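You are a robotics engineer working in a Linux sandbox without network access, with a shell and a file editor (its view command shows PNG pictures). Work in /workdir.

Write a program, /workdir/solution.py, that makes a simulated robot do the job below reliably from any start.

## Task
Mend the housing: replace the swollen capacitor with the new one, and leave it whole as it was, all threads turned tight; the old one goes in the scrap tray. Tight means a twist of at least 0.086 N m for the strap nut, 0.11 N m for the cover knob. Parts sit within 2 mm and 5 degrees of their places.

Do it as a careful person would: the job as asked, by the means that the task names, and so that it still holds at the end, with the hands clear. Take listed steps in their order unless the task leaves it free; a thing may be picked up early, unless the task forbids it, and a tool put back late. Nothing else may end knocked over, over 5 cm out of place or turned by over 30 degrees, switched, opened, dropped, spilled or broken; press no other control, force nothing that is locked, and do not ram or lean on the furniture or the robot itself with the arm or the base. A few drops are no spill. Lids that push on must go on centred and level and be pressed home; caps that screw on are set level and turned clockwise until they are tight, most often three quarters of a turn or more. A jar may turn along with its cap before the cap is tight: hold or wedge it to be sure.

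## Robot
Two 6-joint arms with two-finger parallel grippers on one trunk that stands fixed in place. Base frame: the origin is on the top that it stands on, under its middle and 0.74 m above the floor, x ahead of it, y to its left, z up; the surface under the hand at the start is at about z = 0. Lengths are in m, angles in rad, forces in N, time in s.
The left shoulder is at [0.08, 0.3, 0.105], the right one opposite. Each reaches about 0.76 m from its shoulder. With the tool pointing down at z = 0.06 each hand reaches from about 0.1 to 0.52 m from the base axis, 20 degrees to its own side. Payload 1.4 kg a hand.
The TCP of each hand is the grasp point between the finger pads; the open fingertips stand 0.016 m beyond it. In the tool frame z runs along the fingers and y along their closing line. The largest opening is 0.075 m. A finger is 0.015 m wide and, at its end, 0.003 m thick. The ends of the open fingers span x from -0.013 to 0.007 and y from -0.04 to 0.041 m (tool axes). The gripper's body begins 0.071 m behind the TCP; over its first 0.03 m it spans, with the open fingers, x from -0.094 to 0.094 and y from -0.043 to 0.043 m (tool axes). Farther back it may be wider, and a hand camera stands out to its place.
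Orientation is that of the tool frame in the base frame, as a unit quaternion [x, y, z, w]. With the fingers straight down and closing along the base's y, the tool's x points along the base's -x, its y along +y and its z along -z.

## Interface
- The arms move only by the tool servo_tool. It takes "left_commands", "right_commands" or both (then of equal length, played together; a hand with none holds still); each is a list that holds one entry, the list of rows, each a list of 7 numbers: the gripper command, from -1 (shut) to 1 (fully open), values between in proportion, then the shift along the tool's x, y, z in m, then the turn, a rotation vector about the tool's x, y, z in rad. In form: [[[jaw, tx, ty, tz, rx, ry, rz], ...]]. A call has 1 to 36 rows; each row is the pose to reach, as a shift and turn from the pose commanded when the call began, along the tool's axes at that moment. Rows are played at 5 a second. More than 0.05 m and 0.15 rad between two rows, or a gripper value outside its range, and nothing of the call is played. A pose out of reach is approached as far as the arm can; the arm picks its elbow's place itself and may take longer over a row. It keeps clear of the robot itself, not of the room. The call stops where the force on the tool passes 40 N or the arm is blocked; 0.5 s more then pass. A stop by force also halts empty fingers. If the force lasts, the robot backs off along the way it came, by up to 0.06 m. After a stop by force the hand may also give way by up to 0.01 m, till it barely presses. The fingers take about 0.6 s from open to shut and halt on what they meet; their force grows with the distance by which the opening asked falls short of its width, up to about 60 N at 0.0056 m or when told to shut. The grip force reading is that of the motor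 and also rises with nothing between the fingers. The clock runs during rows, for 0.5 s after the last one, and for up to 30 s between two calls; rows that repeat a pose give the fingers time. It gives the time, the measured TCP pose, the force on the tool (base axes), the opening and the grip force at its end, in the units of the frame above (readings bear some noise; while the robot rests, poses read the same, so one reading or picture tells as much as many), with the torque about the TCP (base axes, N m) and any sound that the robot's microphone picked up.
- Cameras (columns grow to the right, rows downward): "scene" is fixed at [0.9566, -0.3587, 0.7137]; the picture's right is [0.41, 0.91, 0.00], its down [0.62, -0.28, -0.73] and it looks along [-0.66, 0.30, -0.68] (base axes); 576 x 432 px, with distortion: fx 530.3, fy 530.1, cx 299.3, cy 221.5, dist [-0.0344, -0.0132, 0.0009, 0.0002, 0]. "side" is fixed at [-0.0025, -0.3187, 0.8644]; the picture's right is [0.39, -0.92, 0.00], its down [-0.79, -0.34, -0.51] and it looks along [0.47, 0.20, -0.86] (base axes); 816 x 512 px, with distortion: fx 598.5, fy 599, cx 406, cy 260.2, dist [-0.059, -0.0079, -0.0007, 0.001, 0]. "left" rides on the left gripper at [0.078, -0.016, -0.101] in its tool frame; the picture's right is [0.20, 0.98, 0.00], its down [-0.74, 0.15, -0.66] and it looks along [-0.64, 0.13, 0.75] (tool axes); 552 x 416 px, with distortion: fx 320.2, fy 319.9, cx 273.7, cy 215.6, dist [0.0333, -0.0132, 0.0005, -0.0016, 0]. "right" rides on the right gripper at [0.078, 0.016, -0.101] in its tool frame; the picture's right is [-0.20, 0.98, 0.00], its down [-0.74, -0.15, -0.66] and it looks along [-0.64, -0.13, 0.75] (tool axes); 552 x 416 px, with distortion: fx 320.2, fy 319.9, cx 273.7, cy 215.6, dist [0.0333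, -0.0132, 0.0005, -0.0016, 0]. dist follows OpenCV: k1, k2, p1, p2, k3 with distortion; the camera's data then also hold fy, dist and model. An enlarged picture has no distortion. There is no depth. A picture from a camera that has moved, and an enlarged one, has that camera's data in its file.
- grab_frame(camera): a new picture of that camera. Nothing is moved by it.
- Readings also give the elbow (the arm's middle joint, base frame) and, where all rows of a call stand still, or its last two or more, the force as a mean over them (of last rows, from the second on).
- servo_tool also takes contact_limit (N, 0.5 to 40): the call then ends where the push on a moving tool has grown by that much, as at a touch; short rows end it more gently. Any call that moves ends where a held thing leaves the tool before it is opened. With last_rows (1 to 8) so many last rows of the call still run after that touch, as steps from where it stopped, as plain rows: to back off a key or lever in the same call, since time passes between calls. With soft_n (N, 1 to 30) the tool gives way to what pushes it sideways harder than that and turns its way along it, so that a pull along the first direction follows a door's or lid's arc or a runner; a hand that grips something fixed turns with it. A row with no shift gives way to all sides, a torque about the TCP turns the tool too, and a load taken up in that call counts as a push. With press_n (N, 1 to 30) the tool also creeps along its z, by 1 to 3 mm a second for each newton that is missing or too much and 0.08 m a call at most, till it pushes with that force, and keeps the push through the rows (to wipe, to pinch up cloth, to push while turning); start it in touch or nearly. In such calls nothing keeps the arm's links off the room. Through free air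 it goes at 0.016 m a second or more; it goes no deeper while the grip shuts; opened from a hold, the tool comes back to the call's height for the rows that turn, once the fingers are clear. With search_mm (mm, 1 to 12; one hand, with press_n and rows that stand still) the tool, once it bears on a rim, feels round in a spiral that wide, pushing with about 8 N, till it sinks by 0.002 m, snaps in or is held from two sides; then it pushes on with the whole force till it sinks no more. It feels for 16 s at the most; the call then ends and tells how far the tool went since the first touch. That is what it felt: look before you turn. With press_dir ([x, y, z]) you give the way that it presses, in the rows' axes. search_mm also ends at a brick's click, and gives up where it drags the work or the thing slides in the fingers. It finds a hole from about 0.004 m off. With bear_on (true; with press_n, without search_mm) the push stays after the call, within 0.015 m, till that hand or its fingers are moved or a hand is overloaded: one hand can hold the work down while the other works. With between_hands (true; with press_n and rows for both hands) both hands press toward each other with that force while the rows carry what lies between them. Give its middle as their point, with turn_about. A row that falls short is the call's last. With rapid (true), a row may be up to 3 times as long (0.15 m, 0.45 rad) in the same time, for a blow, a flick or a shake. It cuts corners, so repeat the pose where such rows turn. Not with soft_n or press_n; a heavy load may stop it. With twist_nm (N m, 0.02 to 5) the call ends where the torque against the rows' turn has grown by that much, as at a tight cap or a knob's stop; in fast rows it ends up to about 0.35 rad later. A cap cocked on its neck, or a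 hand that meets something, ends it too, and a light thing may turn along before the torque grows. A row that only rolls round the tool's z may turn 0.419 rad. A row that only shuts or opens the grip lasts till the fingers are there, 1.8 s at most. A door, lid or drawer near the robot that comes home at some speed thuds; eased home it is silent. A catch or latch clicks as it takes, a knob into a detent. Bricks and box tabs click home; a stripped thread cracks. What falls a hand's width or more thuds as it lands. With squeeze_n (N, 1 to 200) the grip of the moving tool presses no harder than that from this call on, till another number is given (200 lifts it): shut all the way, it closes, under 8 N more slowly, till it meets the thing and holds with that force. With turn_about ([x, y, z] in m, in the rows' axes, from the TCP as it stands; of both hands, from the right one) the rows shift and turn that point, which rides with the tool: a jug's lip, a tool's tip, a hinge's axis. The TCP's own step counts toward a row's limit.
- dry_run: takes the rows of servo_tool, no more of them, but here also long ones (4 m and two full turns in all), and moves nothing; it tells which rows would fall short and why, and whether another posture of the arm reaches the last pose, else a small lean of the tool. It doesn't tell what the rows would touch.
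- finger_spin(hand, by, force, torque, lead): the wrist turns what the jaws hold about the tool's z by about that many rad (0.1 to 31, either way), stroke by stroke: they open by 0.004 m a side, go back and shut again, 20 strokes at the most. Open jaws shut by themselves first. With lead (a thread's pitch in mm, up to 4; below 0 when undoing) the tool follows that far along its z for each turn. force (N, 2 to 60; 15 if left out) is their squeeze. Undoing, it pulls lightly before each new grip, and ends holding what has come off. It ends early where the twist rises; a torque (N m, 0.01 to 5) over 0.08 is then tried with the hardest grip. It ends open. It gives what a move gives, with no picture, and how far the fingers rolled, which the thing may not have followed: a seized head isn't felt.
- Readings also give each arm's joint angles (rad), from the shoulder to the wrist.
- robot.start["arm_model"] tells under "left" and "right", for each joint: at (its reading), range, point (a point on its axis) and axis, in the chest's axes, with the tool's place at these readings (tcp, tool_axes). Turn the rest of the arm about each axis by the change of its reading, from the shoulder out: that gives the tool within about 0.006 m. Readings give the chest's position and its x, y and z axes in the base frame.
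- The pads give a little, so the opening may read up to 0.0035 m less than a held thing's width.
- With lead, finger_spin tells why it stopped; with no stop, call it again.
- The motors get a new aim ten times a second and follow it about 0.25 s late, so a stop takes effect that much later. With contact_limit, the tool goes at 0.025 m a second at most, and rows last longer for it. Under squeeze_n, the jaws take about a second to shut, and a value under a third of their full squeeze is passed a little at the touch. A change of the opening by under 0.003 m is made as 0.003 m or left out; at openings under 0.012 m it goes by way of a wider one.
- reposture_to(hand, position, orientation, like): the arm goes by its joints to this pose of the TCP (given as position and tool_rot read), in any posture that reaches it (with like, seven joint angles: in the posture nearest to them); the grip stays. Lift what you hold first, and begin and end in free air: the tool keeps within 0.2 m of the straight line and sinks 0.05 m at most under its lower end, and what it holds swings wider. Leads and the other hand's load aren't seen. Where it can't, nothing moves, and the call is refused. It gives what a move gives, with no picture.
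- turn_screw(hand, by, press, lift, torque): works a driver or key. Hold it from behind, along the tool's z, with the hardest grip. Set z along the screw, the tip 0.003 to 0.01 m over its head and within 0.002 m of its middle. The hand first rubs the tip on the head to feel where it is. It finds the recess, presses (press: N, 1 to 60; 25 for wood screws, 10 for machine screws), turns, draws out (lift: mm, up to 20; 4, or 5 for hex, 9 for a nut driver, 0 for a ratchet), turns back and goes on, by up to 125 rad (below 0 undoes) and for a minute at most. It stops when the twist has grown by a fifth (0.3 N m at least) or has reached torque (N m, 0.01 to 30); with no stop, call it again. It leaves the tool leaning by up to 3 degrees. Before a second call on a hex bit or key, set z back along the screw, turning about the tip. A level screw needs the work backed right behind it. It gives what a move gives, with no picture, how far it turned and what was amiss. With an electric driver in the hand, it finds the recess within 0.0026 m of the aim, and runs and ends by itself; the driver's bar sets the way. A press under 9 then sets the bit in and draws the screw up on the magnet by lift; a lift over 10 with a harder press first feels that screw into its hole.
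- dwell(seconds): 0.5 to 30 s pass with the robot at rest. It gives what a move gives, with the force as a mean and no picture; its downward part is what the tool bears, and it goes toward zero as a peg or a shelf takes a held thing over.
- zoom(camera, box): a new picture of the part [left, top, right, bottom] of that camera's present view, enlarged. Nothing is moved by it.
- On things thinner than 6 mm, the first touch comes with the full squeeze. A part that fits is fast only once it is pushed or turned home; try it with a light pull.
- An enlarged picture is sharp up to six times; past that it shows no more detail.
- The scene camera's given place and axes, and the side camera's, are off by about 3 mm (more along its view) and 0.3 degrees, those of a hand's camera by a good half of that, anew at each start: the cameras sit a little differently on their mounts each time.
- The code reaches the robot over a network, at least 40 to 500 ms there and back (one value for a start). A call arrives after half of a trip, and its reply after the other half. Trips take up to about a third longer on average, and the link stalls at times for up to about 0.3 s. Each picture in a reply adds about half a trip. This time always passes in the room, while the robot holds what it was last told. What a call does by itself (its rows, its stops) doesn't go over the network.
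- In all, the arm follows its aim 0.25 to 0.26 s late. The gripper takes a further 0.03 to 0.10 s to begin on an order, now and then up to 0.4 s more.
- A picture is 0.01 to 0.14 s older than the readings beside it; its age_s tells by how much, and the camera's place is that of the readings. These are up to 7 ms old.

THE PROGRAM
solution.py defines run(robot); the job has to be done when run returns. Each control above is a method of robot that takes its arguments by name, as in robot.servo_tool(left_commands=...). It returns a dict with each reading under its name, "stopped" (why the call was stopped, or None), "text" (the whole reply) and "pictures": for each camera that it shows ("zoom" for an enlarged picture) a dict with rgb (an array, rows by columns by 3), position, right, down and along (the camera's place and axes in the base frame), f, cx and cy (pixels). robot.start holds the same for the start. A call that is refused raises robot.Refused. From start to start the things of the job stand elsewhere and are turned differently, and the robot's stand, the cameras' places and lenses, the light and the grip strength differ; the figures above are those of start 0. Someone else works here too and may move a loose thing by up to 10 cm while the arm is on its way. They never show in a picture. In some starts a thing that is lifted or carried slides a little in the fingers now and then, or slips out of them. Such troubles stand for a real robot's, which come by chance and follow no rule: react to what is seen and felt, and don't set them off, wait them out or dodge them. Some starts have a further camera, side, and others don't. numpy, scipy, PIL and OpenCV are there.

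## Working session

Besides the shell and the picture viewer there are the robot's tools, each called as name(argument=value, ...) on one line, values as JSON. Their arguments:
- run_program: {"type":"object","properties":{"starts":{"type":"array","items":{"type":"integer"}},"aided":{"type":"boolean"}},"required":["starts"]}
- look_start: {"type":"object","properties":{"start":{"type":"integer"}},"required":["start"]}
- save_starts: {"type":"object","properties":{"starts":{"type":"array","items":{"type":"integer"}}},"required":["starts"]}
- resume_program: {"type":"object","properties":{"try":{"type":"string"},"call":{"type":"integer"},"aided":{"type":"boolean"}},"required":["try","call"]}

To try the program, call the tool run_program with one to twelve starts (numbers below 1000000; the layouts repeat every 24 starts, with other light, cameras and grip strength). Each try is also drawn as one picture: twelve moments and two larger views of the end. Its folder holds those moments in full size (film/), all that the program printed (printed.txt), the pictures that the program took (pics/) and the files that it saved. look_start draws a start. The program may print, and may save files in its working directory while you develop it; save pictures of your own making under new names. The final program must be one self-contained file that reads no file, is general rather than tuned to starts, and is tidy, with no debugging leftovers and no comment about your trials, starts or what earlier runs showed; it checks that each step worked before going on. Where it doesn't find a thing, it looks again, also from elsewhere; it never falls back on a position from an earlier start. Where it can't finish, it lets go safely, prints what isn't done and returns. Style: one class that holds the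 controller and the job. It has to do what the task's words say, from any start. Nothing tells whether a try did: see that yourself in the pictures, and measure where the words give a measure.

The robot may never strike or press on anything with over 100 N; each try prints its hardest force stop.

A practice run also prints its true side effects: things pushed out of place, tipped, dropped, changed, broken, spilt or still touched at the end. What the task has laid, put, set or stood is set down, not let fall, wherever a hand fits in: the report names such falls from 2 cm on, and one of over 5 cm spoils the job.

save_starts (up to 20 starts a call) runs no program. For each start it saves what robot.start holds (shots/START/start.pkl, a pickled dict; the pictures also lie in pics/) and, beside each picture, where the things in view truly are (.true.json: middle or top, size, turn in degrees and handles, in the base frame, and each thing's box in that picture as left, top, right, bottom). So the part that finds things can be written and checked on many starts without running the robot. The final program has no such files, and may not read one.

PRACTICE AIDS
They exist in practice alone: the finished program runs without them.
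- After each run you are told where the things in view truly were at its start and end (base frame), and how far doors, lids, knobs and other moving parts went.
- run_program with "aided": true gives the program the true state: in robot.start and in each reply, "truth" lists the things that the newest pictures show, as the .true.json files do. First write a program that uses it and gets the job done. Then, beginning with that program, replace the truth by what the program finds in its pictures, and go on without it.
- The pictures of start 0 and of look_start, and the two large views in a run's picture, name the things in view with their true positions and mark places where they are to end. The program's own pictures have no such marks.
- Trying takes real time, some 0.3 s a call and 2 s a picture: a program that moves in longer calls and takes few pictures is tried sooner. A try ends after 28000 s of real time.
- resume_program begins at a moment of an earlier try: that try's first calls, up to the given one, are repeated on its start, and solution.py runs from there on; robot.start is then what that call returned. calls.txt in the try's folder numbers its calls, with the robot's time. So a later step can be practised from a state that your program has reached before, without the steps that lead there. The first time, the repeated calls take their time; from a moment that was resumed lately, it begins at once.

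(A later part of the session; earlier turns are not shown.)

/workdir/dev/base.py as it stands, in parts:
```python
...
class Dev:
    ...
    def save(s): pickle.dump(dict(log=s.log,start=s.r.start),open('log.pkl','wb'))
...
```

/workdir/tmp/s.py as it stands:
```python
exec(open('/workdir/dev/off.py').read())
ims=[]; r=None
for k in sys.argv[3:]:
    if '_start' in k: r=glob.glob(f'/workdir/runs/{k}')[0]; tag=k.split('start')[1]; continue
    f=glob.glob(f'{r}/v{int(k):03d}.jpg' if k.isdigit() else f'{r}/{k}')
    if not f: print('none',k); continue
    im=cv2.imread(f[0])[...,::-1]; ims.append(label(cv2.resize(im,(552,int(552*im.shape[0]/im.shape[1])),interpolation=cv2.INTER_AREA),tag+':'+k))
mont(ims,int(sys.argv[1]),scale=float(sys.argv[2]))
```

View /workdir/tmp/a.png

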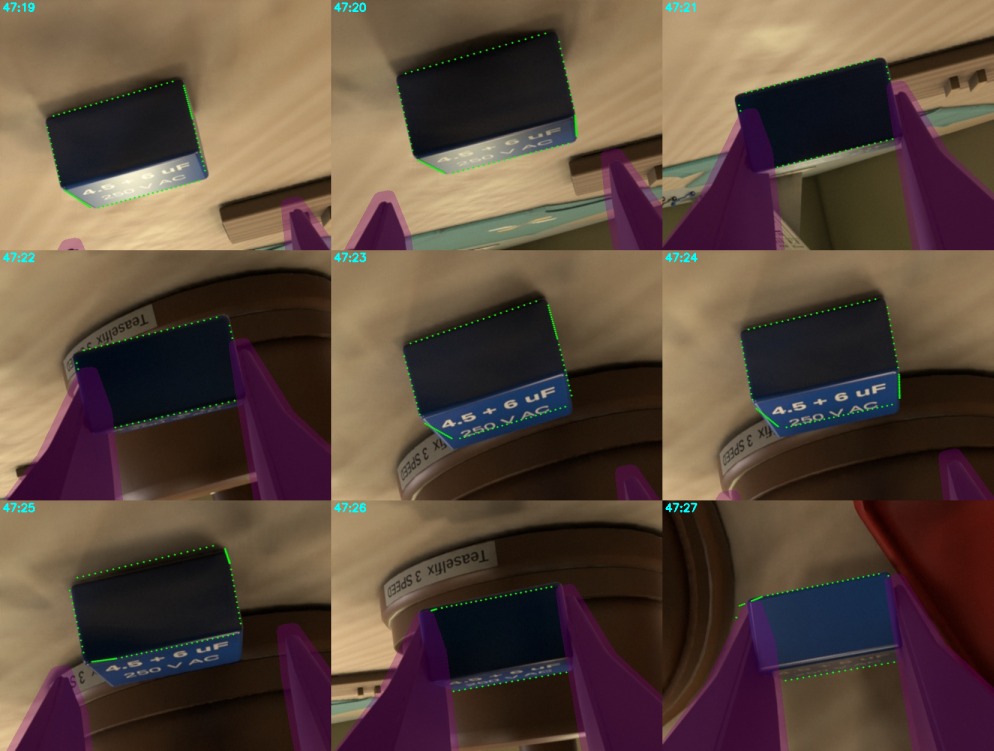

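```bash
cd /workdir; sed -n 1,120p src/d_parts.py; cat runs/055_start47/printed.txt | tail -20
```

```text
# ------------------------------------------------------------------ the things of the job

# Each thing's frame lies under its middle as it stands upright. The housing's x runs along the strap.
STUDS = np.array([[-31.25, -31.25, 0], [31.25, -31.25, 0]]) * MM
SOCKET = STUDS.mean(0)
SWITCH = brick(-26.3, 28.2, 23.4, 19.4, 15, 32.2, 35.3 * DEG)
TERMINAL = brick(27.3, 28.3, 30.4, 14, 15, 27.4, -35.3 * DEG)
PLATE, STRAP_GRIP = brick(0, 0, 76, 14, 0, 2.4), brick(0, 0, 23.8, 11.7, 2.4, 13.5)
PLUG, CAN = brick(0, 0, 24, 10, 0, 7), brick(0, 0, 38, 20, 7, 37)
PLANK, RAILS = brick(0, 0, 120, 120, 0, 11), [brick(0, y, 38, 5, 11, 20) for y in (8, -8)]
CUP = [brick(*level(turn)[:2] * 61, 3.5, 17, 0, 58, turn) for turn in np.arange(24) * np.pi / 12]  # the cover's wall
SHEET = pose((0, -0.0965, 0.002), rot(EX * 60 * DEG))


def foot_outline(eye):
    return np.vstack([ring(EZ * 0.3 * MM, 70 * MM, eye, 150, 1, "near"),
                      ring(EZ * 10.6 * MM, 66.05 * MM, eye, 150, 1, "brow", 4.37 * MM)])


def cover_outline(eye):
    boss = np.vstack([barrel(14.05 * MM, 0.06, 71.75 * MM, eye, 48), ring(EZ * 71.75 * MM, 4.85 * MM, eye, 24, 1)])
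    boss = np.vstack([boss[boss[:, 2] > 0.0602], ring(EZ * 60 * MM, 14 * MM, eye, 40, 1, "near")])
    shell = unhidden(barrel(62.2 * MM, 0, 60.13 * MM, eye, 150, 7 * MM, 2.5 * MM), eye, [(0, 0, 0.014, 0.06, 0.072)])
    hole_shows = eye[2] < -0.01 and np.linalg.norm(eye[:2]) * 0.058 / (0.058 - eye[2]) < 0.052
    return np.vstack([shell, unhidden(boss, eye, [(0, 0, 0.0605, 0, 0.0555)]), ring(EZ * 58 * MM, 4.85 * MM, eye, 24 * hole_shows, 1)])


def closed_outline(eye):
    foot = unhidden(foot_outline(eye), eye, [(0, 0, 0.0605, 0, 0.0715), (0, 0, 0.0632, 0, 0.024)])
    dome = np.vstack([ring(EZ * 69.13 * MM, 55.19 * MM, eye, 150, 1, "brow", 7 * MM),
                      ring(EZ * 26.9 * MM, 64.9 * MM, eye, 150, 1, "near"), ring(EZ * 76 * MM, 14 * MM, eye, 40, 1, "near")])
    return np.vstack([foot, unhidden(dome, eye, [(0, 0, 0.0605, 0.016, 0.0715), (0, 0, 0.016, 0.082, 0.108)])])


def rim_outline(eye):
    return np.vstack([unhidden(foot_outline(eye), eye, [(0, 0, 0.0665, 0.02, 0.025)]),
                      ring(EZ * 23.4 * MM, 66 * MM, eye, 150, 1, "brow", MM),
                      ring(EZ * 23.35 * MM, 63 * MM, eye, 120, -1, "near"),
                      ring(EZ * 14.9 * MM, 62 * MM, eye, 120, -1, "far")])


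def open_outline(inside):
    """The open housing with these parts in it."""
    post = [(0, 0, 0.0048, 0.015, 0.0975)]
    pillars = [(x, y, 0.0054, 0.015, 0.055) for x, y, _ in STUDS]
    nuts = [(x, y, 0.0098, 0.057, 0.075) for k, (x, y, _) in enumerate(STUDS) if f"nut {k + 1}" in inside]
    loose = [brick(0, -31.25, 43, 25, 16, 56)] if any("capacitor" in name for name in inside) else []
    if "strap" in inside:
        loose += [brick(0, -31.25, 77, 15, 54.5, 58.5), brick(0, -31.25, 25.5, 13.5, 57, 70)]

    def shape(eye):
        blocks = np.vstack([block(*SWITCH, eye, 1, MM), block(*TERMINAL, eye, 0, 0.7 * MM, True),
                            ring(SWITCH[0][:3, 3] + 12.6 * MM * EZ, 3.8 * MM, eye, 16, -1, "far"),
                            oblong(SOCKET + 23.8 * MM * EZ, 0.038, 0.022, MM), oblong(SOCKET + 23.8 * MM * EZ, 0.025, 0.011, MM)])
        stem = np.vstack([flanks(CENTRE, 3.9 * MM, 0.025, 0.082, eye, 0, 2 * MM), flanks(CENTRE, 4.1 * MM, 0.087, 0.094, eye, 0, MM),
                          ring(EZ * 0.097, 3.1 * MM, eye, 16)])
        legs = np.vstack([part for stud in STUDS for part in (flanks(stud, 4.8 * MM, 0.025, 0.054, eye, 0, 2 * MM),
                          flanks(stud, 2.5 * MM, 0.059, 0.065, eye, 0, MM), ring(stud + 67.9 * MM * EZ, 1.5 * MM, eye, 12))])
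        parts = [unhidden(rim_outline(eye), eye, post + pillars + nuts, loose + [grown(SWITCH, MM), grown(TERMINAL, MM)]),
                 unhidden(blocks[blocks[:, 2] > 0.017], eye, post + pillars + nuts, loose),
                 unhidden(stem, eye, pillars + nuts, loose), unhidden(legs, eye, post + nuts, loose)]
        if "strap" in inside:
            parts.append(unhidden(block(pose(SOCKET + 55.3 * MM * EZ) @ STRAP_GRIP[0], STRAP_GRIP[1], eye, 0, MM), eye, post + nuts))
        return np.vstack(parts)
    return shape


def knob_outline(eye):
    bore = ring(CENTRE, 4.2 * MM, eye, 28 if eye[2] < -0.02 else 0)
    return np.vstack([barrel(12.2 * MM, 0, 17.7 * MM, eye, 48, 3.9 * MM), bore])


def nut_outline(eye):
    return np.vstack([barrel(8.55 * MM, 0, 11.85 * MM, eye, 40), ring(EZ * (11.85 * MM if eye[2] > 6 * MM else 0), 2.9 * MM, eye, 16)])


def strap_outline(eye):
    """The plate mirrors what is round it, so where it lies on the ground only those of its sides show well that are turned away."""
    sides, below = oblong(2.4 * MM * EZ, 0.076, 0.0135, 4 * MM, 2 * MM), eye[2] < -0.02
    plate = [sides[below | (((eye - sides[:, :3]) * sides[:, 6:9]).sum(1) < 0)]] + [ring((x, 0, 2.4 * MM), 2.95 * MM, eye, 24) for x in STUDS[:, 0]]
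    grip = unhidden(block(*STRAP_GRIP, eye, 0, 1.2 * MM, spacing=MM), eye, boxes=[grown(PLATE, 0.4 * MM)] * int(below))
    return np.vstack([unhidden(np.vstack(plate), eye, boxes=[grown(STRAP_GRIP, 0.4 * MM)] * int(not below)), grip])


def capacitor_outline(eye):
    plug = block(*PLUG, eye, 0, MM, spacing=MM)
    return np.vstack([unhidden(block(*CAN, eye, 0, 1.3 * MM), eye, boxes=[brick(0, 0, 25, 11, -0.5, 6.5)]),
                      unhidden(plug[plug[:, 2] < 6 * MM], eye, boxes=[grown(CAN, 0.4 * MM)])])


def tray_outline(eye):
    return np.vstack([block(*brick(0, 0, 130, 110, 0, 30), eye, 1, MM, spacing=3 * MM), oblong(0.03 * EZ, 0.124, 0.104, 8 * MM, 8 * MM)])


def board_outline(eye):
    return np.vstack([block(*PLANK, eye, 1, 0.7 * MM, spacing=3 * MM)] + [block(*rail, eye, 0, 0.5 * MM) for rail in RAILS])


def leaflet_marks():
    """Points on the leaflet's face, weighted by how dark its drawings make them."""
    x, y = np.meshgrid(np.linspace(-195, 195, 16), np.linspace(12, 285, 11))
    drawings = [(-152, 75, 37, 1), (50, 70, 44, 1), (151, 67, 45, 1), (-51, 38, 42, 0.5), (-152, 186, 40, 0.7),
                (-51, 186, 38, 0.5), (50, 186, 38, 0.4), (151, 186, 38, 0.35)]
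    dark = sum(depth * np.clip((radius - np.hypot(x - a, y - b)) / 14 + 0.5, 0, 1) for a, b, radius, depth in drawings)
    weights = (dark - cv2.GaussianBlur(dark, (0, 0), 1.6, borderType=cv2.BORDER_REFLECT)).ravel()
    return carry(SHEET, np.c_[x.ravel(), y.ravel(), 0 * weights] * MM), weights / weights.clip(0).sum()


def kind(outline, solids, colour=None, radii=(0, 0), period=0.0, **handling):
    """What a thing looks like: radii bound its patch of colour, period is the turn after which it looks the same (0: any)."""
    points = np.vstack([skin(solid, max(4 * MM, solid[1].max() / 7)) for solid in solids])
    return SimpleNamespace(outline=outline, solids=solids, colour=colour, radii=np.array(radii) * MM, period=period, skin=points,
                           middle=(points.min(0) + points.max(0)) / 2, size=np.ptp(points, axis=0), **handling)


def part(outline, solids, colour, radii, period, hold, waist, width, opening, squeeze, leans, entry, rest=0.0, pitch=0.0, twist=0.0):
    """A part of the housing, in mm: the heights at which it is held for fitting and when it lies tumbled, its width there, the height
    over its seat at which it first meets the housing, and that at which its thread begins. At the torque twist it counts as tight."""
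Trying again: the new capacitor is not where it was.
Trying again: the new capacitor did not come to rest on the table.
Trying again: the new capacitor did not come to rest on the table.
Trying again: the new capacitor did not come to rest on the table.
Trying again: the new capacitor did not come to rest on the table.
Trying again: the new capacitor did not come to rest on the table.
Trying again: the new capacitor did not come to rest on the table.
Trying again: the new capacitor did not come to rest on the table.
Trying again: the new capacitor did not come to rest on the table.
Trying again: the new capacitor did not come to rest on the table.
Trying again: the new capacitor did not come to rest on the table.
Trying again: the new capacitor did not come to rest on the table.
Stopped: the new capacitor did not come to rest on the table. Not done: stand the new capacitor ready.
```

```bash
cd /workdir; python3 - <<'E'
from PIL import Image
ims=[Image.open(f'runs/055_start47/film/{n}') for n in ['05_127s.png','06_170s.png','07_210s.png','11_372s.png']]
print(ims[0].size)
w,h=ims[0].size
M=Image.new('RGB',(2*w,2*h))
for i,im in enumerate(ims): M.paste(im,((i%2)*w,(i//2)*h))
M.save('tmp/a.png')
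E
sed -n 120,308p src/d_parts.py
```

```text
(640, 400)
    over its seat at which it first meets the housing, and that at which its thread begins. At the torque twist it counts as tight."""
    shape = kind(outline, solids, colour, radii, period, hold=hold * MM, waist=waist * MM * EZ, width=width * MM, opening=opening * MM,
                 squeeze=squeeze, leans=leans, entry=entry * MM, rest=rest * MM, pitch=pitch * MM, twist=twist)
    shape.tilts = (0, 0.15, 0.3, 0.45) if shape.size[2] < 0.02 else (0,)  # those from which it settles upright
    return shape


HOUSING = kind(closed_outline, [drum(0, 0, 70, 0, 15), drum(0, 0, 4.2, 15, 97), SWITCH, TERMINAL, brick(0, -31.25, 38, 22, 15, 24)]
               + [drum(x, y, *rest) for x, y, _ in STUDS / MM for rest in ((4.8, 15, 55.3), (2.5, 55.3, 68))]
               + [brick(*level(turn)[:2] * 65, 5, 34, 15, 24, turn) for turn in np.arange(12) * np.pi / 6], "brown", (42, 95))
TRAY = kind(tray_outline, [brick(0, 0, 130, 110, 0, 4)] + [brick(x, 0, 3.5, 110, 0, 30) for x in (63.5, -63.5)]
            + [brick(0, y, 130, 3.5, 0, 30) for y in (53.5, -53.5)], "red", (36, 100), np.pi)
BOARD = kind(board_outline, [PLANK, *RAILS], "board", (36, 100), np.pi)
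LEAFLET = kind(None, [(SHEET @ pose((0, 0.152, -0.005)), np.array([0.44, 0.325, 0.03])), brick(0, 45, 300, 120, 0, 150)])
COVER = part(cover_outline, [drum(0, 0, 62.2, 0, 56), drum(0, 0, 58, 56, 60), drum(0, 0, 14, 60, 72)], "brown", (36, 90), 0,
             68.4, 68.4, 28, 50, 45, (0.3, 0.38, 0.46, 0.54), 81)
KNOB = part(knob_outline, [drum(0, 0, 12.5, 0, 18)], "brass", (7, 21), 0, 8.5, 8.7, 24, 34, 20, (0.22, 0.3, 0.12, 0.4), 9, 7.5, 1.25, 0.25)
NUT = part(nut_outline, [drum(0, 0, 8.7, 0, 12)], "brass", (5, 15), 0, 9.4, 7.7, 17, 24, 20, (0.22, 0.3, 0.12, 0.4), 10.3, 5.1, 0.8, 0.2)
STRAP = part(strap_outline, [PLATE, STRAP_GRIP], "red", (5, 19), np.pi, 8.7, 13.7, 23.5, 32, 25, (0.1, 0.2, 0.3, 0.0, 0.4), 12.6)
CAPACITOR = part(capacitor_outline, [PLUG, CAN], "blue", (9, 30), np.pi, 31, 24.7, 37.5, 42.5, 40, (0.1, 0.2, 0.3, 0.0, 0.4), 5.8)
SWOLLEN = SimpleNamespace(**{**vars(CAPACITOR), "colour": "soot"})

# The parts in the order in which they come off, with their seats in the housing.
PARTS = {"knob": (KNOB, 88 * MM * EZ), "cover": (COVER, 16 * MM * EZ), "nut 1": (NUT, STUDS[0] + 57.6 * MM * EZ),
         "nut 2": (NUT, STUDS[1] + 57.6 * MM * EZ), "strap": (STRAP, SOCKET + 55.3 * MM * EZ),
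         "old capacitor": (SWOLLEN, SOCKET + 18 * MM * EZ), "new capacitor": (CAPACITOR, SOCKET + 18 * MM * EZ)}


def new_thing(name, kind, holder="table", local=None, sure=True):
    """A thing of the job; local is its place in the frame of its holder: the table, the housing or the hand."""
    return SimpleNamespace(name=name, kind=kind, holder=holder, local=local, sure=sure, raised=0.0, turn=0.0, misses=0, doubts=0,
                           fallen=False)


def postures(kind):
    """The ways in which a part may lie, as rotations."""
    yaws = np.arange(0, 2 * np.pi, 15 * DEG)
    if kind.period:
        tilts = [rot(EX * tilt * DEG) for tilt in (70, 90, 110)] + [rot(EY * np.pi / 2)] * (kind is not STRAP)
        return [rot(EZ * yaw) @ tilt for tilt in tilts for yaw in yaws] + [rot(EZ * yaw) @ rot(EX * tilt) for tilt in (0, np.pi) for yaw in yaws[:12]]
    propped = [rot(EZ * yaw) @ rot(EX * tilt * DEG) for tilt in (14, 30, 164) for yaw in yaws[::3]] * (kind is COVER)
    return [np.eye(3)] + [rot(EZ * yaw) @ rot(EX * np.pi / 2) for yaw in yaws] + [rot(EX * np.pi)] * (kind is not NUT) + propped


def resting(kind, turn, spot):
    """The place in which a thing, turned this way, rests with its middle over a spot."""
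    return pose(spot - np.r_[(turn @ kind.middle)[:2], (kind.skin @ turn[2]).min()], turn)


def find_posture(view, kind, place):
    """The best fit of a part that lies in any way on the same ground, and along the same line of sight, as at this place."""
    pixel, ground, places = project(view, carry(place, kind.middle)), carry(place, kind.skin)[:, 2].min() * EZ, []
    for turn in postures(kind):
        middle = back_project(view, pixel, carry(resting(kind, turn, ground), kind.middle)[2])
        places.append(pose(middle - turn @ kind.middle, turn))
    spread, reaches = np.r_[0.01, 0.01, 0.006, 0.15, 0.15, 0.15], np.array([10, 6, 4, 2.5, 1.5] if kind is COVER else [3, 2, 1.5, 1, 0.7]) * MM
    erect, tumbled = ([place for place in places if (place[2, 2] > 0.99) == up] for up in (True, False))
    fits = [recognise(view, kind.outline, group, 0.3 * kind.size.max() + 0.004, spread, reaches, most) for group, most in ((erect, 6), (tumbled, 24))]
    return max(fits, key=lambda fit: (fit.count > 25) * (fit.support + 0.04 * (fit.place[2, 2] > 0.98)))


def find_overturned(view, kind, point):
    """The spot near a point at which a part's outline shows best, taking it to lie on its back."""
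    turns = [rot(EZ * yaw) @ rot(EX * np.pi) for yaw in np.arange(0, kind.period, 12 * DEG)]
    places = [resting(kind, turn, spot) for spot in lattice(point, 0.08, 0.04) for turn in turns]
    fit = recognise(view, kind.outline, places, 0.022, np.r_[0.01, 0.01, 1e-3, 0.01, 0.01, 0.15], np.array([4, 3, 2, 1.5]) * MM, 16)
    return fit.place[:3, 3] * (1, 1, 0)


def overturned(kind, place):
    """The place of a part that has been turned end over end about its middle."""
    return place @ pose(kind.middle, rot(EX * np.pi)) @ pose(-kind.middle)


def shows_underside(view, kind, place):
    """Whether a standing nut or the knob is upside down: a nut's underside has rays round the hole, and the knob's has the bore."""
    top = carry(place, kind.middle) + kind.middle
    if kind is KNOB:
        spread, reaches = np.r_[[MM] * 3, [1e-3] * 3], np.array([1.5, 1, 0.7]) * MM
        return fit_shape([view], lambda eye: ring(CENTRE, 4.5 * MM, eye, 28), pose(top), spread, reaches).support > 0.6
    face = np.array([[radius * level(turn) for radius in np.linspace(4.4, 6.8, 4) * MM] for turn in np.arange(64) * np.pi / 32])
    shades = sample(view.image, project(view, face + top)).mean((1, 2))
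    return np.linalg.norm(np.fft.rfft(shades)[5:20]) / 32 > 0.04


def aligned(kind, place, like):
    """The same place of a symmetric thing, turned about its own axis so as to be most like another."""
    turn = heading(place[:3, :3].T @ like[:3, 0])
    return place @ upright(CENTRE, turn - wrap(turn, kind.period) if kind.period else turn)


def squared(kind, local):
    """A part's place in the tool frame once the pads have pushed it into line between them."""
    closing = local[1, :3]
    if kind is COVER and abs(local[1, 3]) > 0.04:
        return local
    if kind.period or abs(closing[2]) > 0.7:
        index = np.abs(closing).argmax() if kind.period else 2
        axis = np.eye(3)[index] * np.sign(closing[index])
    else:
        axis = closing if kind is COVER else unit(closing * (1, 1, 0))
    turn = rot(np.cross(local[:3, :3] @ axis, EY)) @ local[:3, :3]
    centre = kind.middle if abs(closing[2]) > 0.7 else kind.hold * EZ
    return pose(carry(local, centre) * (1, 0, 1) - turn @ centre, turn)


def screened(shape, place, solids):
    """The shape of a thing at this place, less what these solids hide."""
    cylinders = [(*at[:2, 3], size[0], at[2, 3] - size[1] / 2, at[2, 3] + size[1] / 2) for at, size in solids if len(size) == 2]
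    boxes = [grown(solid, MM) for solid in solids if len(solid[1]) == 3]
    return lambda eye: placed(inverse(place), unhidden(placed(place, shape(eye)), carry(place, eye), cylinders, boxes))


def masked(view, solids):
    """A copy of the view that is blind to these solids."""
    view = SimpleNamespace(**{**vars(view), "blind": view.blind.copy()})
    for solid in solids:
        points = skin(solid, solid[1].max() / 2)
        points = points[carry(inverse(view.pose), points)[:, 2] > 0.02]
        if len(points):
            paint(view, view.blind, points)
    return view


def find_patches(views, kind, centre=(0.15, 0), reach=0.7, solids=()):
    """Places on the table or on these solids where a patch of the thing's colour and size shows, the likeliest first, with their scores."""
    points = grounded(lattice(centre, reach, kind.radii[0] / 2), solids)
    scores = sum(blob_scores(view, kind.colour, points + kind.middle[2] * EZ, *kind.radii) for view in views)
    return [(points[index], scores[index]) for index in peaks(points, scores, kind.radii[1], 0.15, 4)]


def find_flat(views, kind, *region):
    """The place of a large thing that stands flat on the table, or None."""
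    best = 0.95, None
    for point, score in find_patches(views, kind, *region):
        fits = []
        for view in views:
            centre = point
            for reach in (0.036, 0.014):
                places = [upright(centre, yaw) for yaw in np.arange(0, kind.period or 0.1, 10 * DEG)]
                fits.append(recognise(view, kind.outline, places, reach, np.r_[0.02, 0.02, 1e-4, 1e-3, 1e-3, 0.2], np.array([6, 4, 3, 2]) * MM))
                centre = fits[-1].place[:3, 3]
        fit = max(fits, key=lambda entry: entry.support * entry.count)
        best = max(best, (fit.support + 0.6 * score, flattened(fit.place)), key=lambda entry: entry[0])
    return best[1]


def within_edges(views, cells, marks):
    """Which cells of a square lattice lie within those sides of the table's rectangle that show in these views, round these marks."""
    side, points, slopes = int(len(cells) ** 0.5), [], []
    for view in views:
        pixels = project(view, cells)
        top = sample(view.image, pixels).reshape(side, side, 3)
        along_x, along_y = (cv2.Sobel(top, cv2.CV_32F, dx, 1 - dx) * 125 for dx in (0, 1))
        wood = cv2.dilate(sample(tint(view, "wood"), pixels).reshape(side, side), np.ones((5, 5)))
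        edges = (cv2.Canny(along_y.astype(np.int16), along_x.astype(np.int16), 55, 80, L2gradient=True) * wood).ravel() > 127
        edges &= in_sight(view, pixels, 8)
        points.append(cells[edges])
        slopes.append(np.stack([along_x, along_y], -1).reshape(-1, 3, 2)[edges])
    points, slopes = np.vstack(points), np.vstack(slopes)

    def longest(turn):
        out = level(turn)
        across = np.linalg.norm(slopes @ out[:2], axis=1) > 0.96 * np.linalg.norm(slopes, axis=(1, 2))
        steps = np.arange((marks @ out).max() + 0.03, 1.1, 0.003)
        lengths = np.convolve(np.histogram(points[across] @ out, steps)[0], (1, 1, 1), "same") * 0.005 / np.abs(out).max()
        return lengths.max(), out, steps[lengths.argmax()] + 0.005

    rectangles = ([longest(turn + count * np.pi / 2) for count in range(4)] for turn in np.arange(0, np.pi / 2, 0.4 * DEG))
    sides = max(rectangles, key=lambda lines: sum(length ** 2 for length, _, _ in lines))
    return np.all([(cells @ out < limit) | (length < 0.25) for length, out, limit in sides], axis=0)


def find_leaflet(views, housing):
    """The place of the leaflet, whose face is turned toward the housing, or None."""
    marks, weights = leaflet_marks()
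    points, yaws = lattice(housing, 0.54, 0.03), np.arange(0, 2 * np.pi, 9 * DEG)
    offsets = housing[:2] - points[:, :2]
    ahead, aside = offsets @ np.array([np.sin(yaws), -np.cos(yaws)]), offsets @ np.array([np.cos(yaws), np.sin(yaws)])
    scores = sum(pattern_scores(view, marks, weights, points, yaws) for view in views) * ((ahead > 0.17) & (np.abs(aside) < 0.3))
    best = 0.32, None
    for index in peaks(points, scores.max(1), 0.05, 0.1, 8):
        point, yaw = points[index], yaws[scores[index].argmax()]
        for step in (0.008, 0.003):
            near, turns = lattice(point, 4 * step, step), yaw + np.arange(-4, 5) * 5 * step
            fine = sum(pattern_scores(view, marks, weights, near, turns) for view in views)
            point, yaw = near[fine.max(1).argmax()], turns[fine.max(0).argmax()]
        best = max(best, (fine.max(), upright(point, yaw)), key=lambda entry: entry[0])
    return best[1]
```

View /workdir/tmp/a.png

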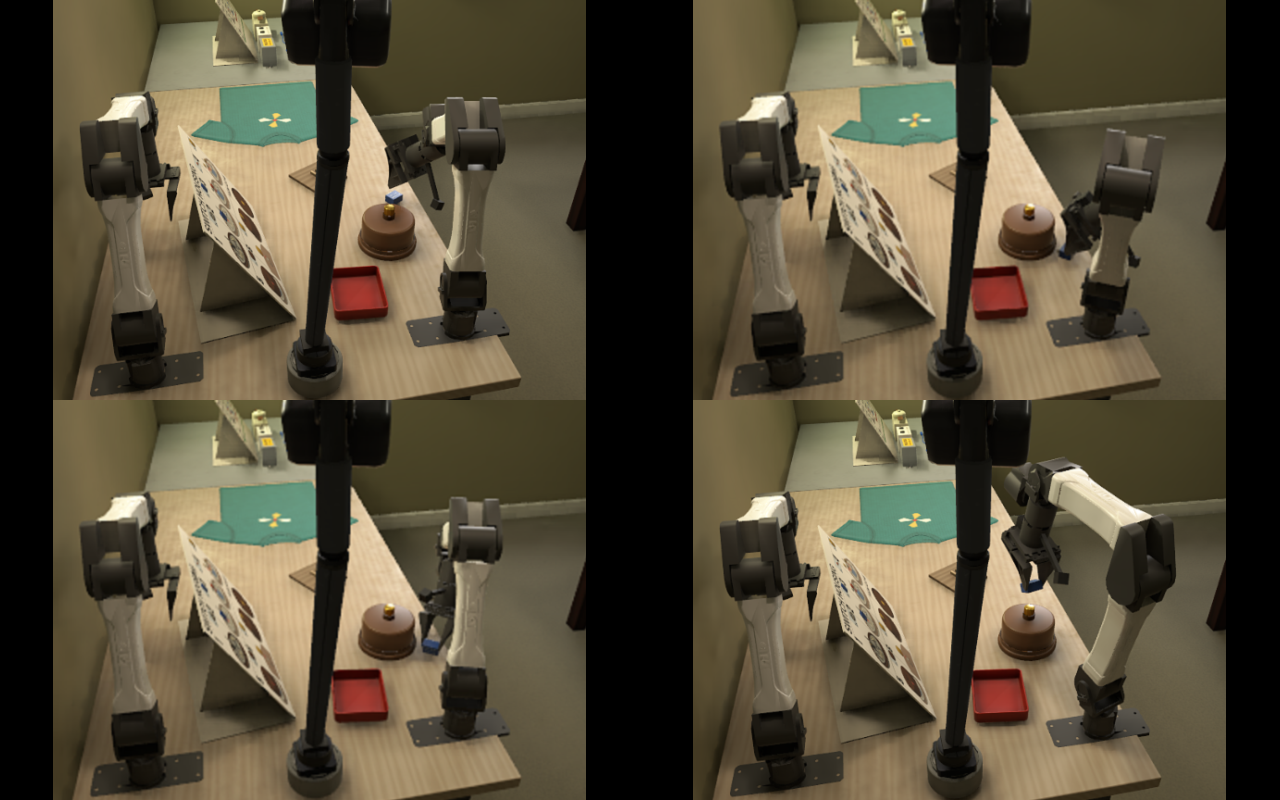

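```bash
cd /workdir; cat tmp/ck.py; cat dev/mix.py | head -150
```

```text
exec(open('/workdir/dev/fake.py').read().split("if __name__")[0])
import gzip
def job(run,n):
    d=Un(gzip.open(f'/workdir/runs/{run}/{n}.ck','rb')).load(); j=Job.__new__(Job); d.pop('start'); vars(j).update(dict(barred=[],sounds='',leeway=.033),**d)
    [vars(t).setdefault('fallen',False) for t in j.things.values()]
    for a in j.arms.values(): a.skin=hand_skin(a.mount)
    j.cells=lattice((0.15, 0), 0.7, 0.005); vars(j).setdefault('beyond',j.bare&False); return j


# ---- development only
import pickle, time, traceback, glob, io, os, gzip
np.set_printoptions(precision=1, suppress=True, linewidth=170)
KINDS={k:globals()[k] for k in 'HOUSING TRAY BOARD LEAFLET COVER KNOB NUT STRAP CAPACITOR SWOLLEN'.split()}
class Pk(pickle.Pickler):
    def persistent_id(s,o): return next((k for k,v in KINDS.items() if v is o),None)
class Un(pickle.Unpickler):
    def persistent_load(s,k): return KINDS[k]
class Cut(Exception): pass
class Proxy:
    def __init__(s,robot): s.r=robot; s.start=robot.start; s.Refused=robot.Refused; s.n=0; s.truth={}
    def __getattr__(s,k):
        f=getattr(s.r,k)
        def g(**a):
            if s.n>MAXCALL: raise Cut()
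            r=f(**a); s.n+=1
            for k,t in enumerate(r.get('truth') or []): s.truth[t['name']+(str(k%2) if 'nut' in t['name'] else '')]=t
            return r
        return g
FITS=[]; _fit=fit_shape
def fit_shape(views,shape,*a,**k):
    f=_fit(views,shape,*a,**k); f.view=views[0]; f.shape=shape; FITS.append(f); del FITS[:-200]; return f
TRACE=open('trace.txt','w'); LOG=open('log.pkl','wb'); LASTV=[None]
def record(*x): Pk(LOG).dump(x); LOG.flush()
class Dev(Job):
    def __init__(s,robot,resume=None):
        robot=Proxy(robot); s.first=0; s.nv=0; s.t0=time.time()
        if resume:
            d=Un(gzip.open('/workdir/runs/%s/%d.ck'%resume,'rb')).load(); robot.start=dict(robot.start,**d.pop('start')); robot.n=d.pop('n'); vars(s).update(dict(barred=[],sounds='',leeway=.033),**d); [(vars(t).setdefault('misses',0),vars(t).setdefault('doubts',0),vars(t).setdefault('fallen',True if t.holder=='table' and t.local is not None and (t.local[2,2]<.7 or not t.sure) else False)) for t in s.things.values()]; s.robot=robot; s.first=resume[1]+(resume[0]<'039' and resume[1]>2)
            for a in s.arms.values(): a.skin=hand_skin(a.mount)
            s.cells=lattice((0.15, 0), 0.7, 0.005); vars(s).setdefault('beyond',s.bare&False)
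        else: super().__init__(robot)
    def log(s,*a): print('%d %.0f'%(s.robot.n,s.reading['t']),*a,file=TRACE,flush=True)
    def checkpoint(s,name):
        d={k:v for k,v in vars(s).items() if k not in('robot','t0','cells')}; d['reading']={k:v for k,v in s.reading.items() if k!='pictures'}
        for a in s.arms.values(): a.lens.rgb=a.lens.image=a.lens.blind=None
        with gzip.open('%s.ck'%name,'wb',1) as f: Pk(f).dump(dict(d,start=dict(s.robot.start,pictures=dict.fromkeys(s.robot.start['pictures'])),n=s.robot.n))
    def steps(s):
        def wrap_(k,words,step):
            def f(*a):
                if s.first<=k:
                    s.first=k+1; s.checkpoint(k); s.log('== STEP',k,words,'real %.0f'%(time.time()-s.t0))
                try: return step(*a)
                except (Mishap,Unfinished) as e:
                    s.log('!!',type(e).__name__,str(e)[:90],'@','>'.join(x.name for x in traceback.extract_tb(e.__traceback__)[1:] if x.name not in('g','f'))); s.checkpoint(100+s.robot.n); raise
            return f
        return [(w,wrap_(k,w,st),*n) for k,(w,st,*n) in enumerate(super().steps())][s.first:LAST]
    def look(s,*a,**k):
        v=super().look(*a,**k); v.n=s.nv=s.nv+1; v.call=s.robot.n; LASTV[0]=v
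        d={k:x for k,x in vars(v).items() if k not in('image','rgb','blind')}
        record('view',dict(d,rgb=cv2.imencode('.png',v.rgb)[1],blind=cv2.imencode('.png',v.blind)[1],mount=s.camera_mount(),truth=s.robot.truth)); return v
    def command(s,rows,bound=False,**o):
        try: return super().command(rows,bound,**o)
        finally:
            r=s.reading; h=s.arm.side; extra=[l for l in r['text'].split('\n') if 'heard' in l or 'short' in l]
            record('call',dict(n=s.robot.n,side=h,rows=rows,o=o,tool=s.tool(),lead=s.arm.lead,housing=s.housing(),rd={k:v for k,v in r.items() if k not in('pictures','truth')}))
            if extra or r['stopped'] and 'torque grew' not in r['stopped']: s.log('   call',str(r['stopped'])[:70],*[x[-90:] for x in extra],'F',np.array(r[h+'_wrist_force']))
    def play(s,path,jaw=None,**o):
        who=sys._getframe(1).f_code.co_name; who='lift' if who=='draw_back' and sys._getframe(3).f_code.co_name=='draw_out' else 'seat' if who=='slide' and sys._getframe(2).f_code.co_name=='seat' else who
        if DROP and s.held and len(path)>1+(who=='approach') and who in('approach','lift','seat'):
            if not hasattr(s,'rng'): s.rng=np.random.default_rng(int(s.robot.start['pictures']['scene']['rgb'].sum())+SEED if s.robot.start['pictures']['scene'] else SEED); s.drops=0
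            if s.drops<DROP['most'] and s.rng.random()<DROP.get(s.held.name.split()[0],0)*DROP.get(who,1):
                s.drops+=1; k=s.rng.integers(1,len(path)); super().play(path[:k]); s.log(' DROP',who,s.held.name,s.middle(s.held)*1e3)
                s.robot.servo_tool(**{s.arm.side+'_commands':[[[jaw_for(s.gap()+.008),0,0,0,0,0,0]]]}); s.set_jaw(); s.set_jaw(); path=path[k:]
        return super().play(path,jaw,**o)
    def press(s,goal,depth,*a,**k):
        h=super().press(goal,depth,*a,**k); s.log('  press %.0f -> %.1f'%(depth*1e3,h*1e3),'off',difference(s.tool(),goal)[:2]*1e3,'F',s.value('wrist_force'),sys._getframe(1).f_code.co_name); return h
    def follow(s,poses,**o):
        r=super().follow(poses,**o)
        if sys._getframe(1).f_code.co_name=='close': s.log('  rock h %.1f'%((s.tool()[2,3]-poses[-1][2,3])*1e3+1),'F',s.value('wrist_force'))
        return r
    def grasp(s,t,w):
        s.log(' grasp',t.name,'lean %.0f r %.0f elbow %.2f'%(np.arccos(-s.tool()[2,2])/DEG,s.reach(s.tool()[:3,3])*1e3,s.joints()[2]),'tip',carry(inverse(s.place(t))@s.tool(),TIP)*1e3,(inverse(s.place(t))@s.tool())[:3,1]*100)
        super().grasp(t,w); s.log('   gap %.1f/%.1f'%(s.gap()*1e3,w*1e3))
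    def missed(s,t,w): s.log('   MISS gap %.1f/%.1f'%(s.gap()*1e3,w*1e3)); super().missed(t,w)
    def reach_into(s,t,aim): s.log('  reach_into'); super().reach_into(t,aim)
    def turning_range(s,t):
        r=super().turning_range(t); s.log('  range lean %.2f span %.2f'%(r[0],r[2]-r[1])); return r
    def release(s,holder,place,o):
        s.log(' release',s.held.name,holder,place[:3,3]*1e3,'tilt %.0f'%(np.arccos(min(1,place[2,2]))/DEG)); super().release(holder,place,o)
    def stroke(s,t,grip,a,b,rise,pull=0.0,*x,**k):
        r=super().stroke(t,grip,a,b,rise,pull,*x,**k); d=carry(s.tool(),TIP)-s.place_on_thread(t)-t.kind.hold*EZ
        s.log('  %s %.2f pull %.0f raised %.1f d%s gap %.1f Tz %.2f'%('stroke' if k.get('bound') else 'back',s.hand_yaw()-a,pull*1e3,t.raised*1e3,d*1e3,s.gap()*1e3,s.value('wrist_torque')[2]),'STOP' if r else '')
        return r
import sys
def traced(name,what):
    def g(s,*a,**k):
        t=s.things['housing'] if what=='housing' else s.held if what=='held' else a[0] if what=='arg' else None
        if t and t.local is None: t=None; what_=None
        else: what_=what
        FITS.clear(); P=(t.local if what=='held' else s.place(t)) if t else None; r='raised'
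        try: r=getattr(Job,name)(s,*a,**k); return r
        finally:
            out=''; v=LASTV[0]
            if t: Q=t.local if what=='held' else s.place(t); d=difference(Q,P); out='%s d%s r%s'%(t.name,d[:3]*1e3,d[3:]/DEG)
            F=[f for f in FITS if f.view.rgb is v.rgb]
            if F:
                f=next((f for f in F if t and np.allclose(f.place[:3,3],t.local[:3,3])),None) or max(F[-(3 if name=='sight_seated' else 12):],key=lambda f:f.support)
                im=v.rgb.copy(); im[v.blind>0]=(im[v.blind>0]*.7+[40,0,40]).astype(np.uint8)
                for u in trace(f.view,f.shape,f.place)[1]: cv2.circle(im,tuple(np.round(u*16).astype(int)),16,(0,255,0),-1,cv2.LINE_AA,4)
                cv2.imwrite('v%03d.jpg'%v.n,im[...,::-1]); out+=' sup %.2f n%d v%d'%(f.support,f.count,v.n)
            if t and v: record('sight',dict(fn=name,name=t.name,kind=t.kind,prior=P,after=Q,v=v.n,square=getattr(t,'square',None)))
            if what_ in('arg','housing'):
                m=s.middle(t); c=[x for n,x in s.robot.truth.items() if 'centre' in x and {'old':'swollen','housing':'brown'}.get(t.name.split()[0],t.name.split()[0]) in n and not(t.name=='cover' and 'knob' in n)]
                if c:
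                    x=min(c,key=lambda x:np.linalg.norm(m-x['centre'])); out+=' err%s'%((m-x['centre'])*1e3).round()
                    if x['tilt'] or Q[2,2]<.99: out+=' tilt %.0f/%.0f'%(np.arccos(min(1,Q[2,2]))/DEG,x['tilt'])
            if what=='housing' and s.sightings: out+=' mis %.0f'%s.sightings[-1].misfit
            s.log('  '+name,'' if r is True or r is np.True_ or r is None else 'h %.1f tilt %.1f'%(r[0]*1e3,r[1]/DEG) if isinstance(r,tuple) else str(r),out); FITS.clear()
    setattr(Dev,name,g)
for n,w in(('sight_housing','housing'),('scan_housing','housing'),('sight_held','held'),('sight','arg'),('make_out','arg'),('spot','arg'),('sight_flat','arg'),('find_camera',None),('check_face','arg'),('check_seat','arg'),('sight_seated','arg')):
    if hasattr(Job,n): traced(n,w)
RESUME=None; LAST=None; DROP=None; SEED=1; MAXCALL=1e9
def run(robot):
    j=Dev(robot,RESUME)
    try: j.mend()
    except Cut: pass
    finally: j.log('== END')
```

```bash
cd /workdir; head -9 runs/055_start47/trace.txt | cut -c1-200; python3 tmp/s.py 3 0.6 055_start47 1 2 3 4 5 6 7 8 9; grep -h "sight_housing" runs/05[05]*/trace.txt | grep -o "mis [0-9]*" | sort -k2 -n | uniq -c | tail -12
```

```text
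0 0 == STEP 0 find the things real 0
5 8 == STEP 1 choose an arm real 25
5 8 == STEP 2 measure the housing real 25
8 15   find_camera   sup 0.98 n84 v1
9 15   sight_housing  housing d[-4.7  1.2  0. ] r[ 0.   0.  -0.1] sup 0.73 n104 v2 err[12.  4. -1.] mis 14
11 19   sight_housing  housing d[-4.7 -0.4  0. ] r[0.  0.  0.6] sup 0.70 n128 v3 err[ 7.  4. -1.] mis 19
13 24   sight_housing  housing d[ 0.5 -1.3  0. ] r[ 0.   0.  -0.1] sup 0.67 n136 v4 err[ 8.  2. -1.] mis 154
15 27   sight_housing  housing d[2.6 0.4 0. ] r[ 0.   0.  -2.2] sup 0.97 n129 v5 err[10.  3. -1.] mis 830
15 27 == STEP 3 find the new capacitor real 35
     24 mis 0
      9 mis 1
      7 mis 2
      1 mis 3
      1 mis 4
      1 mis 8
      1 mis 10
      1 mis 14
      1 mis 19
      1 mis 154
      1 mis 830
```

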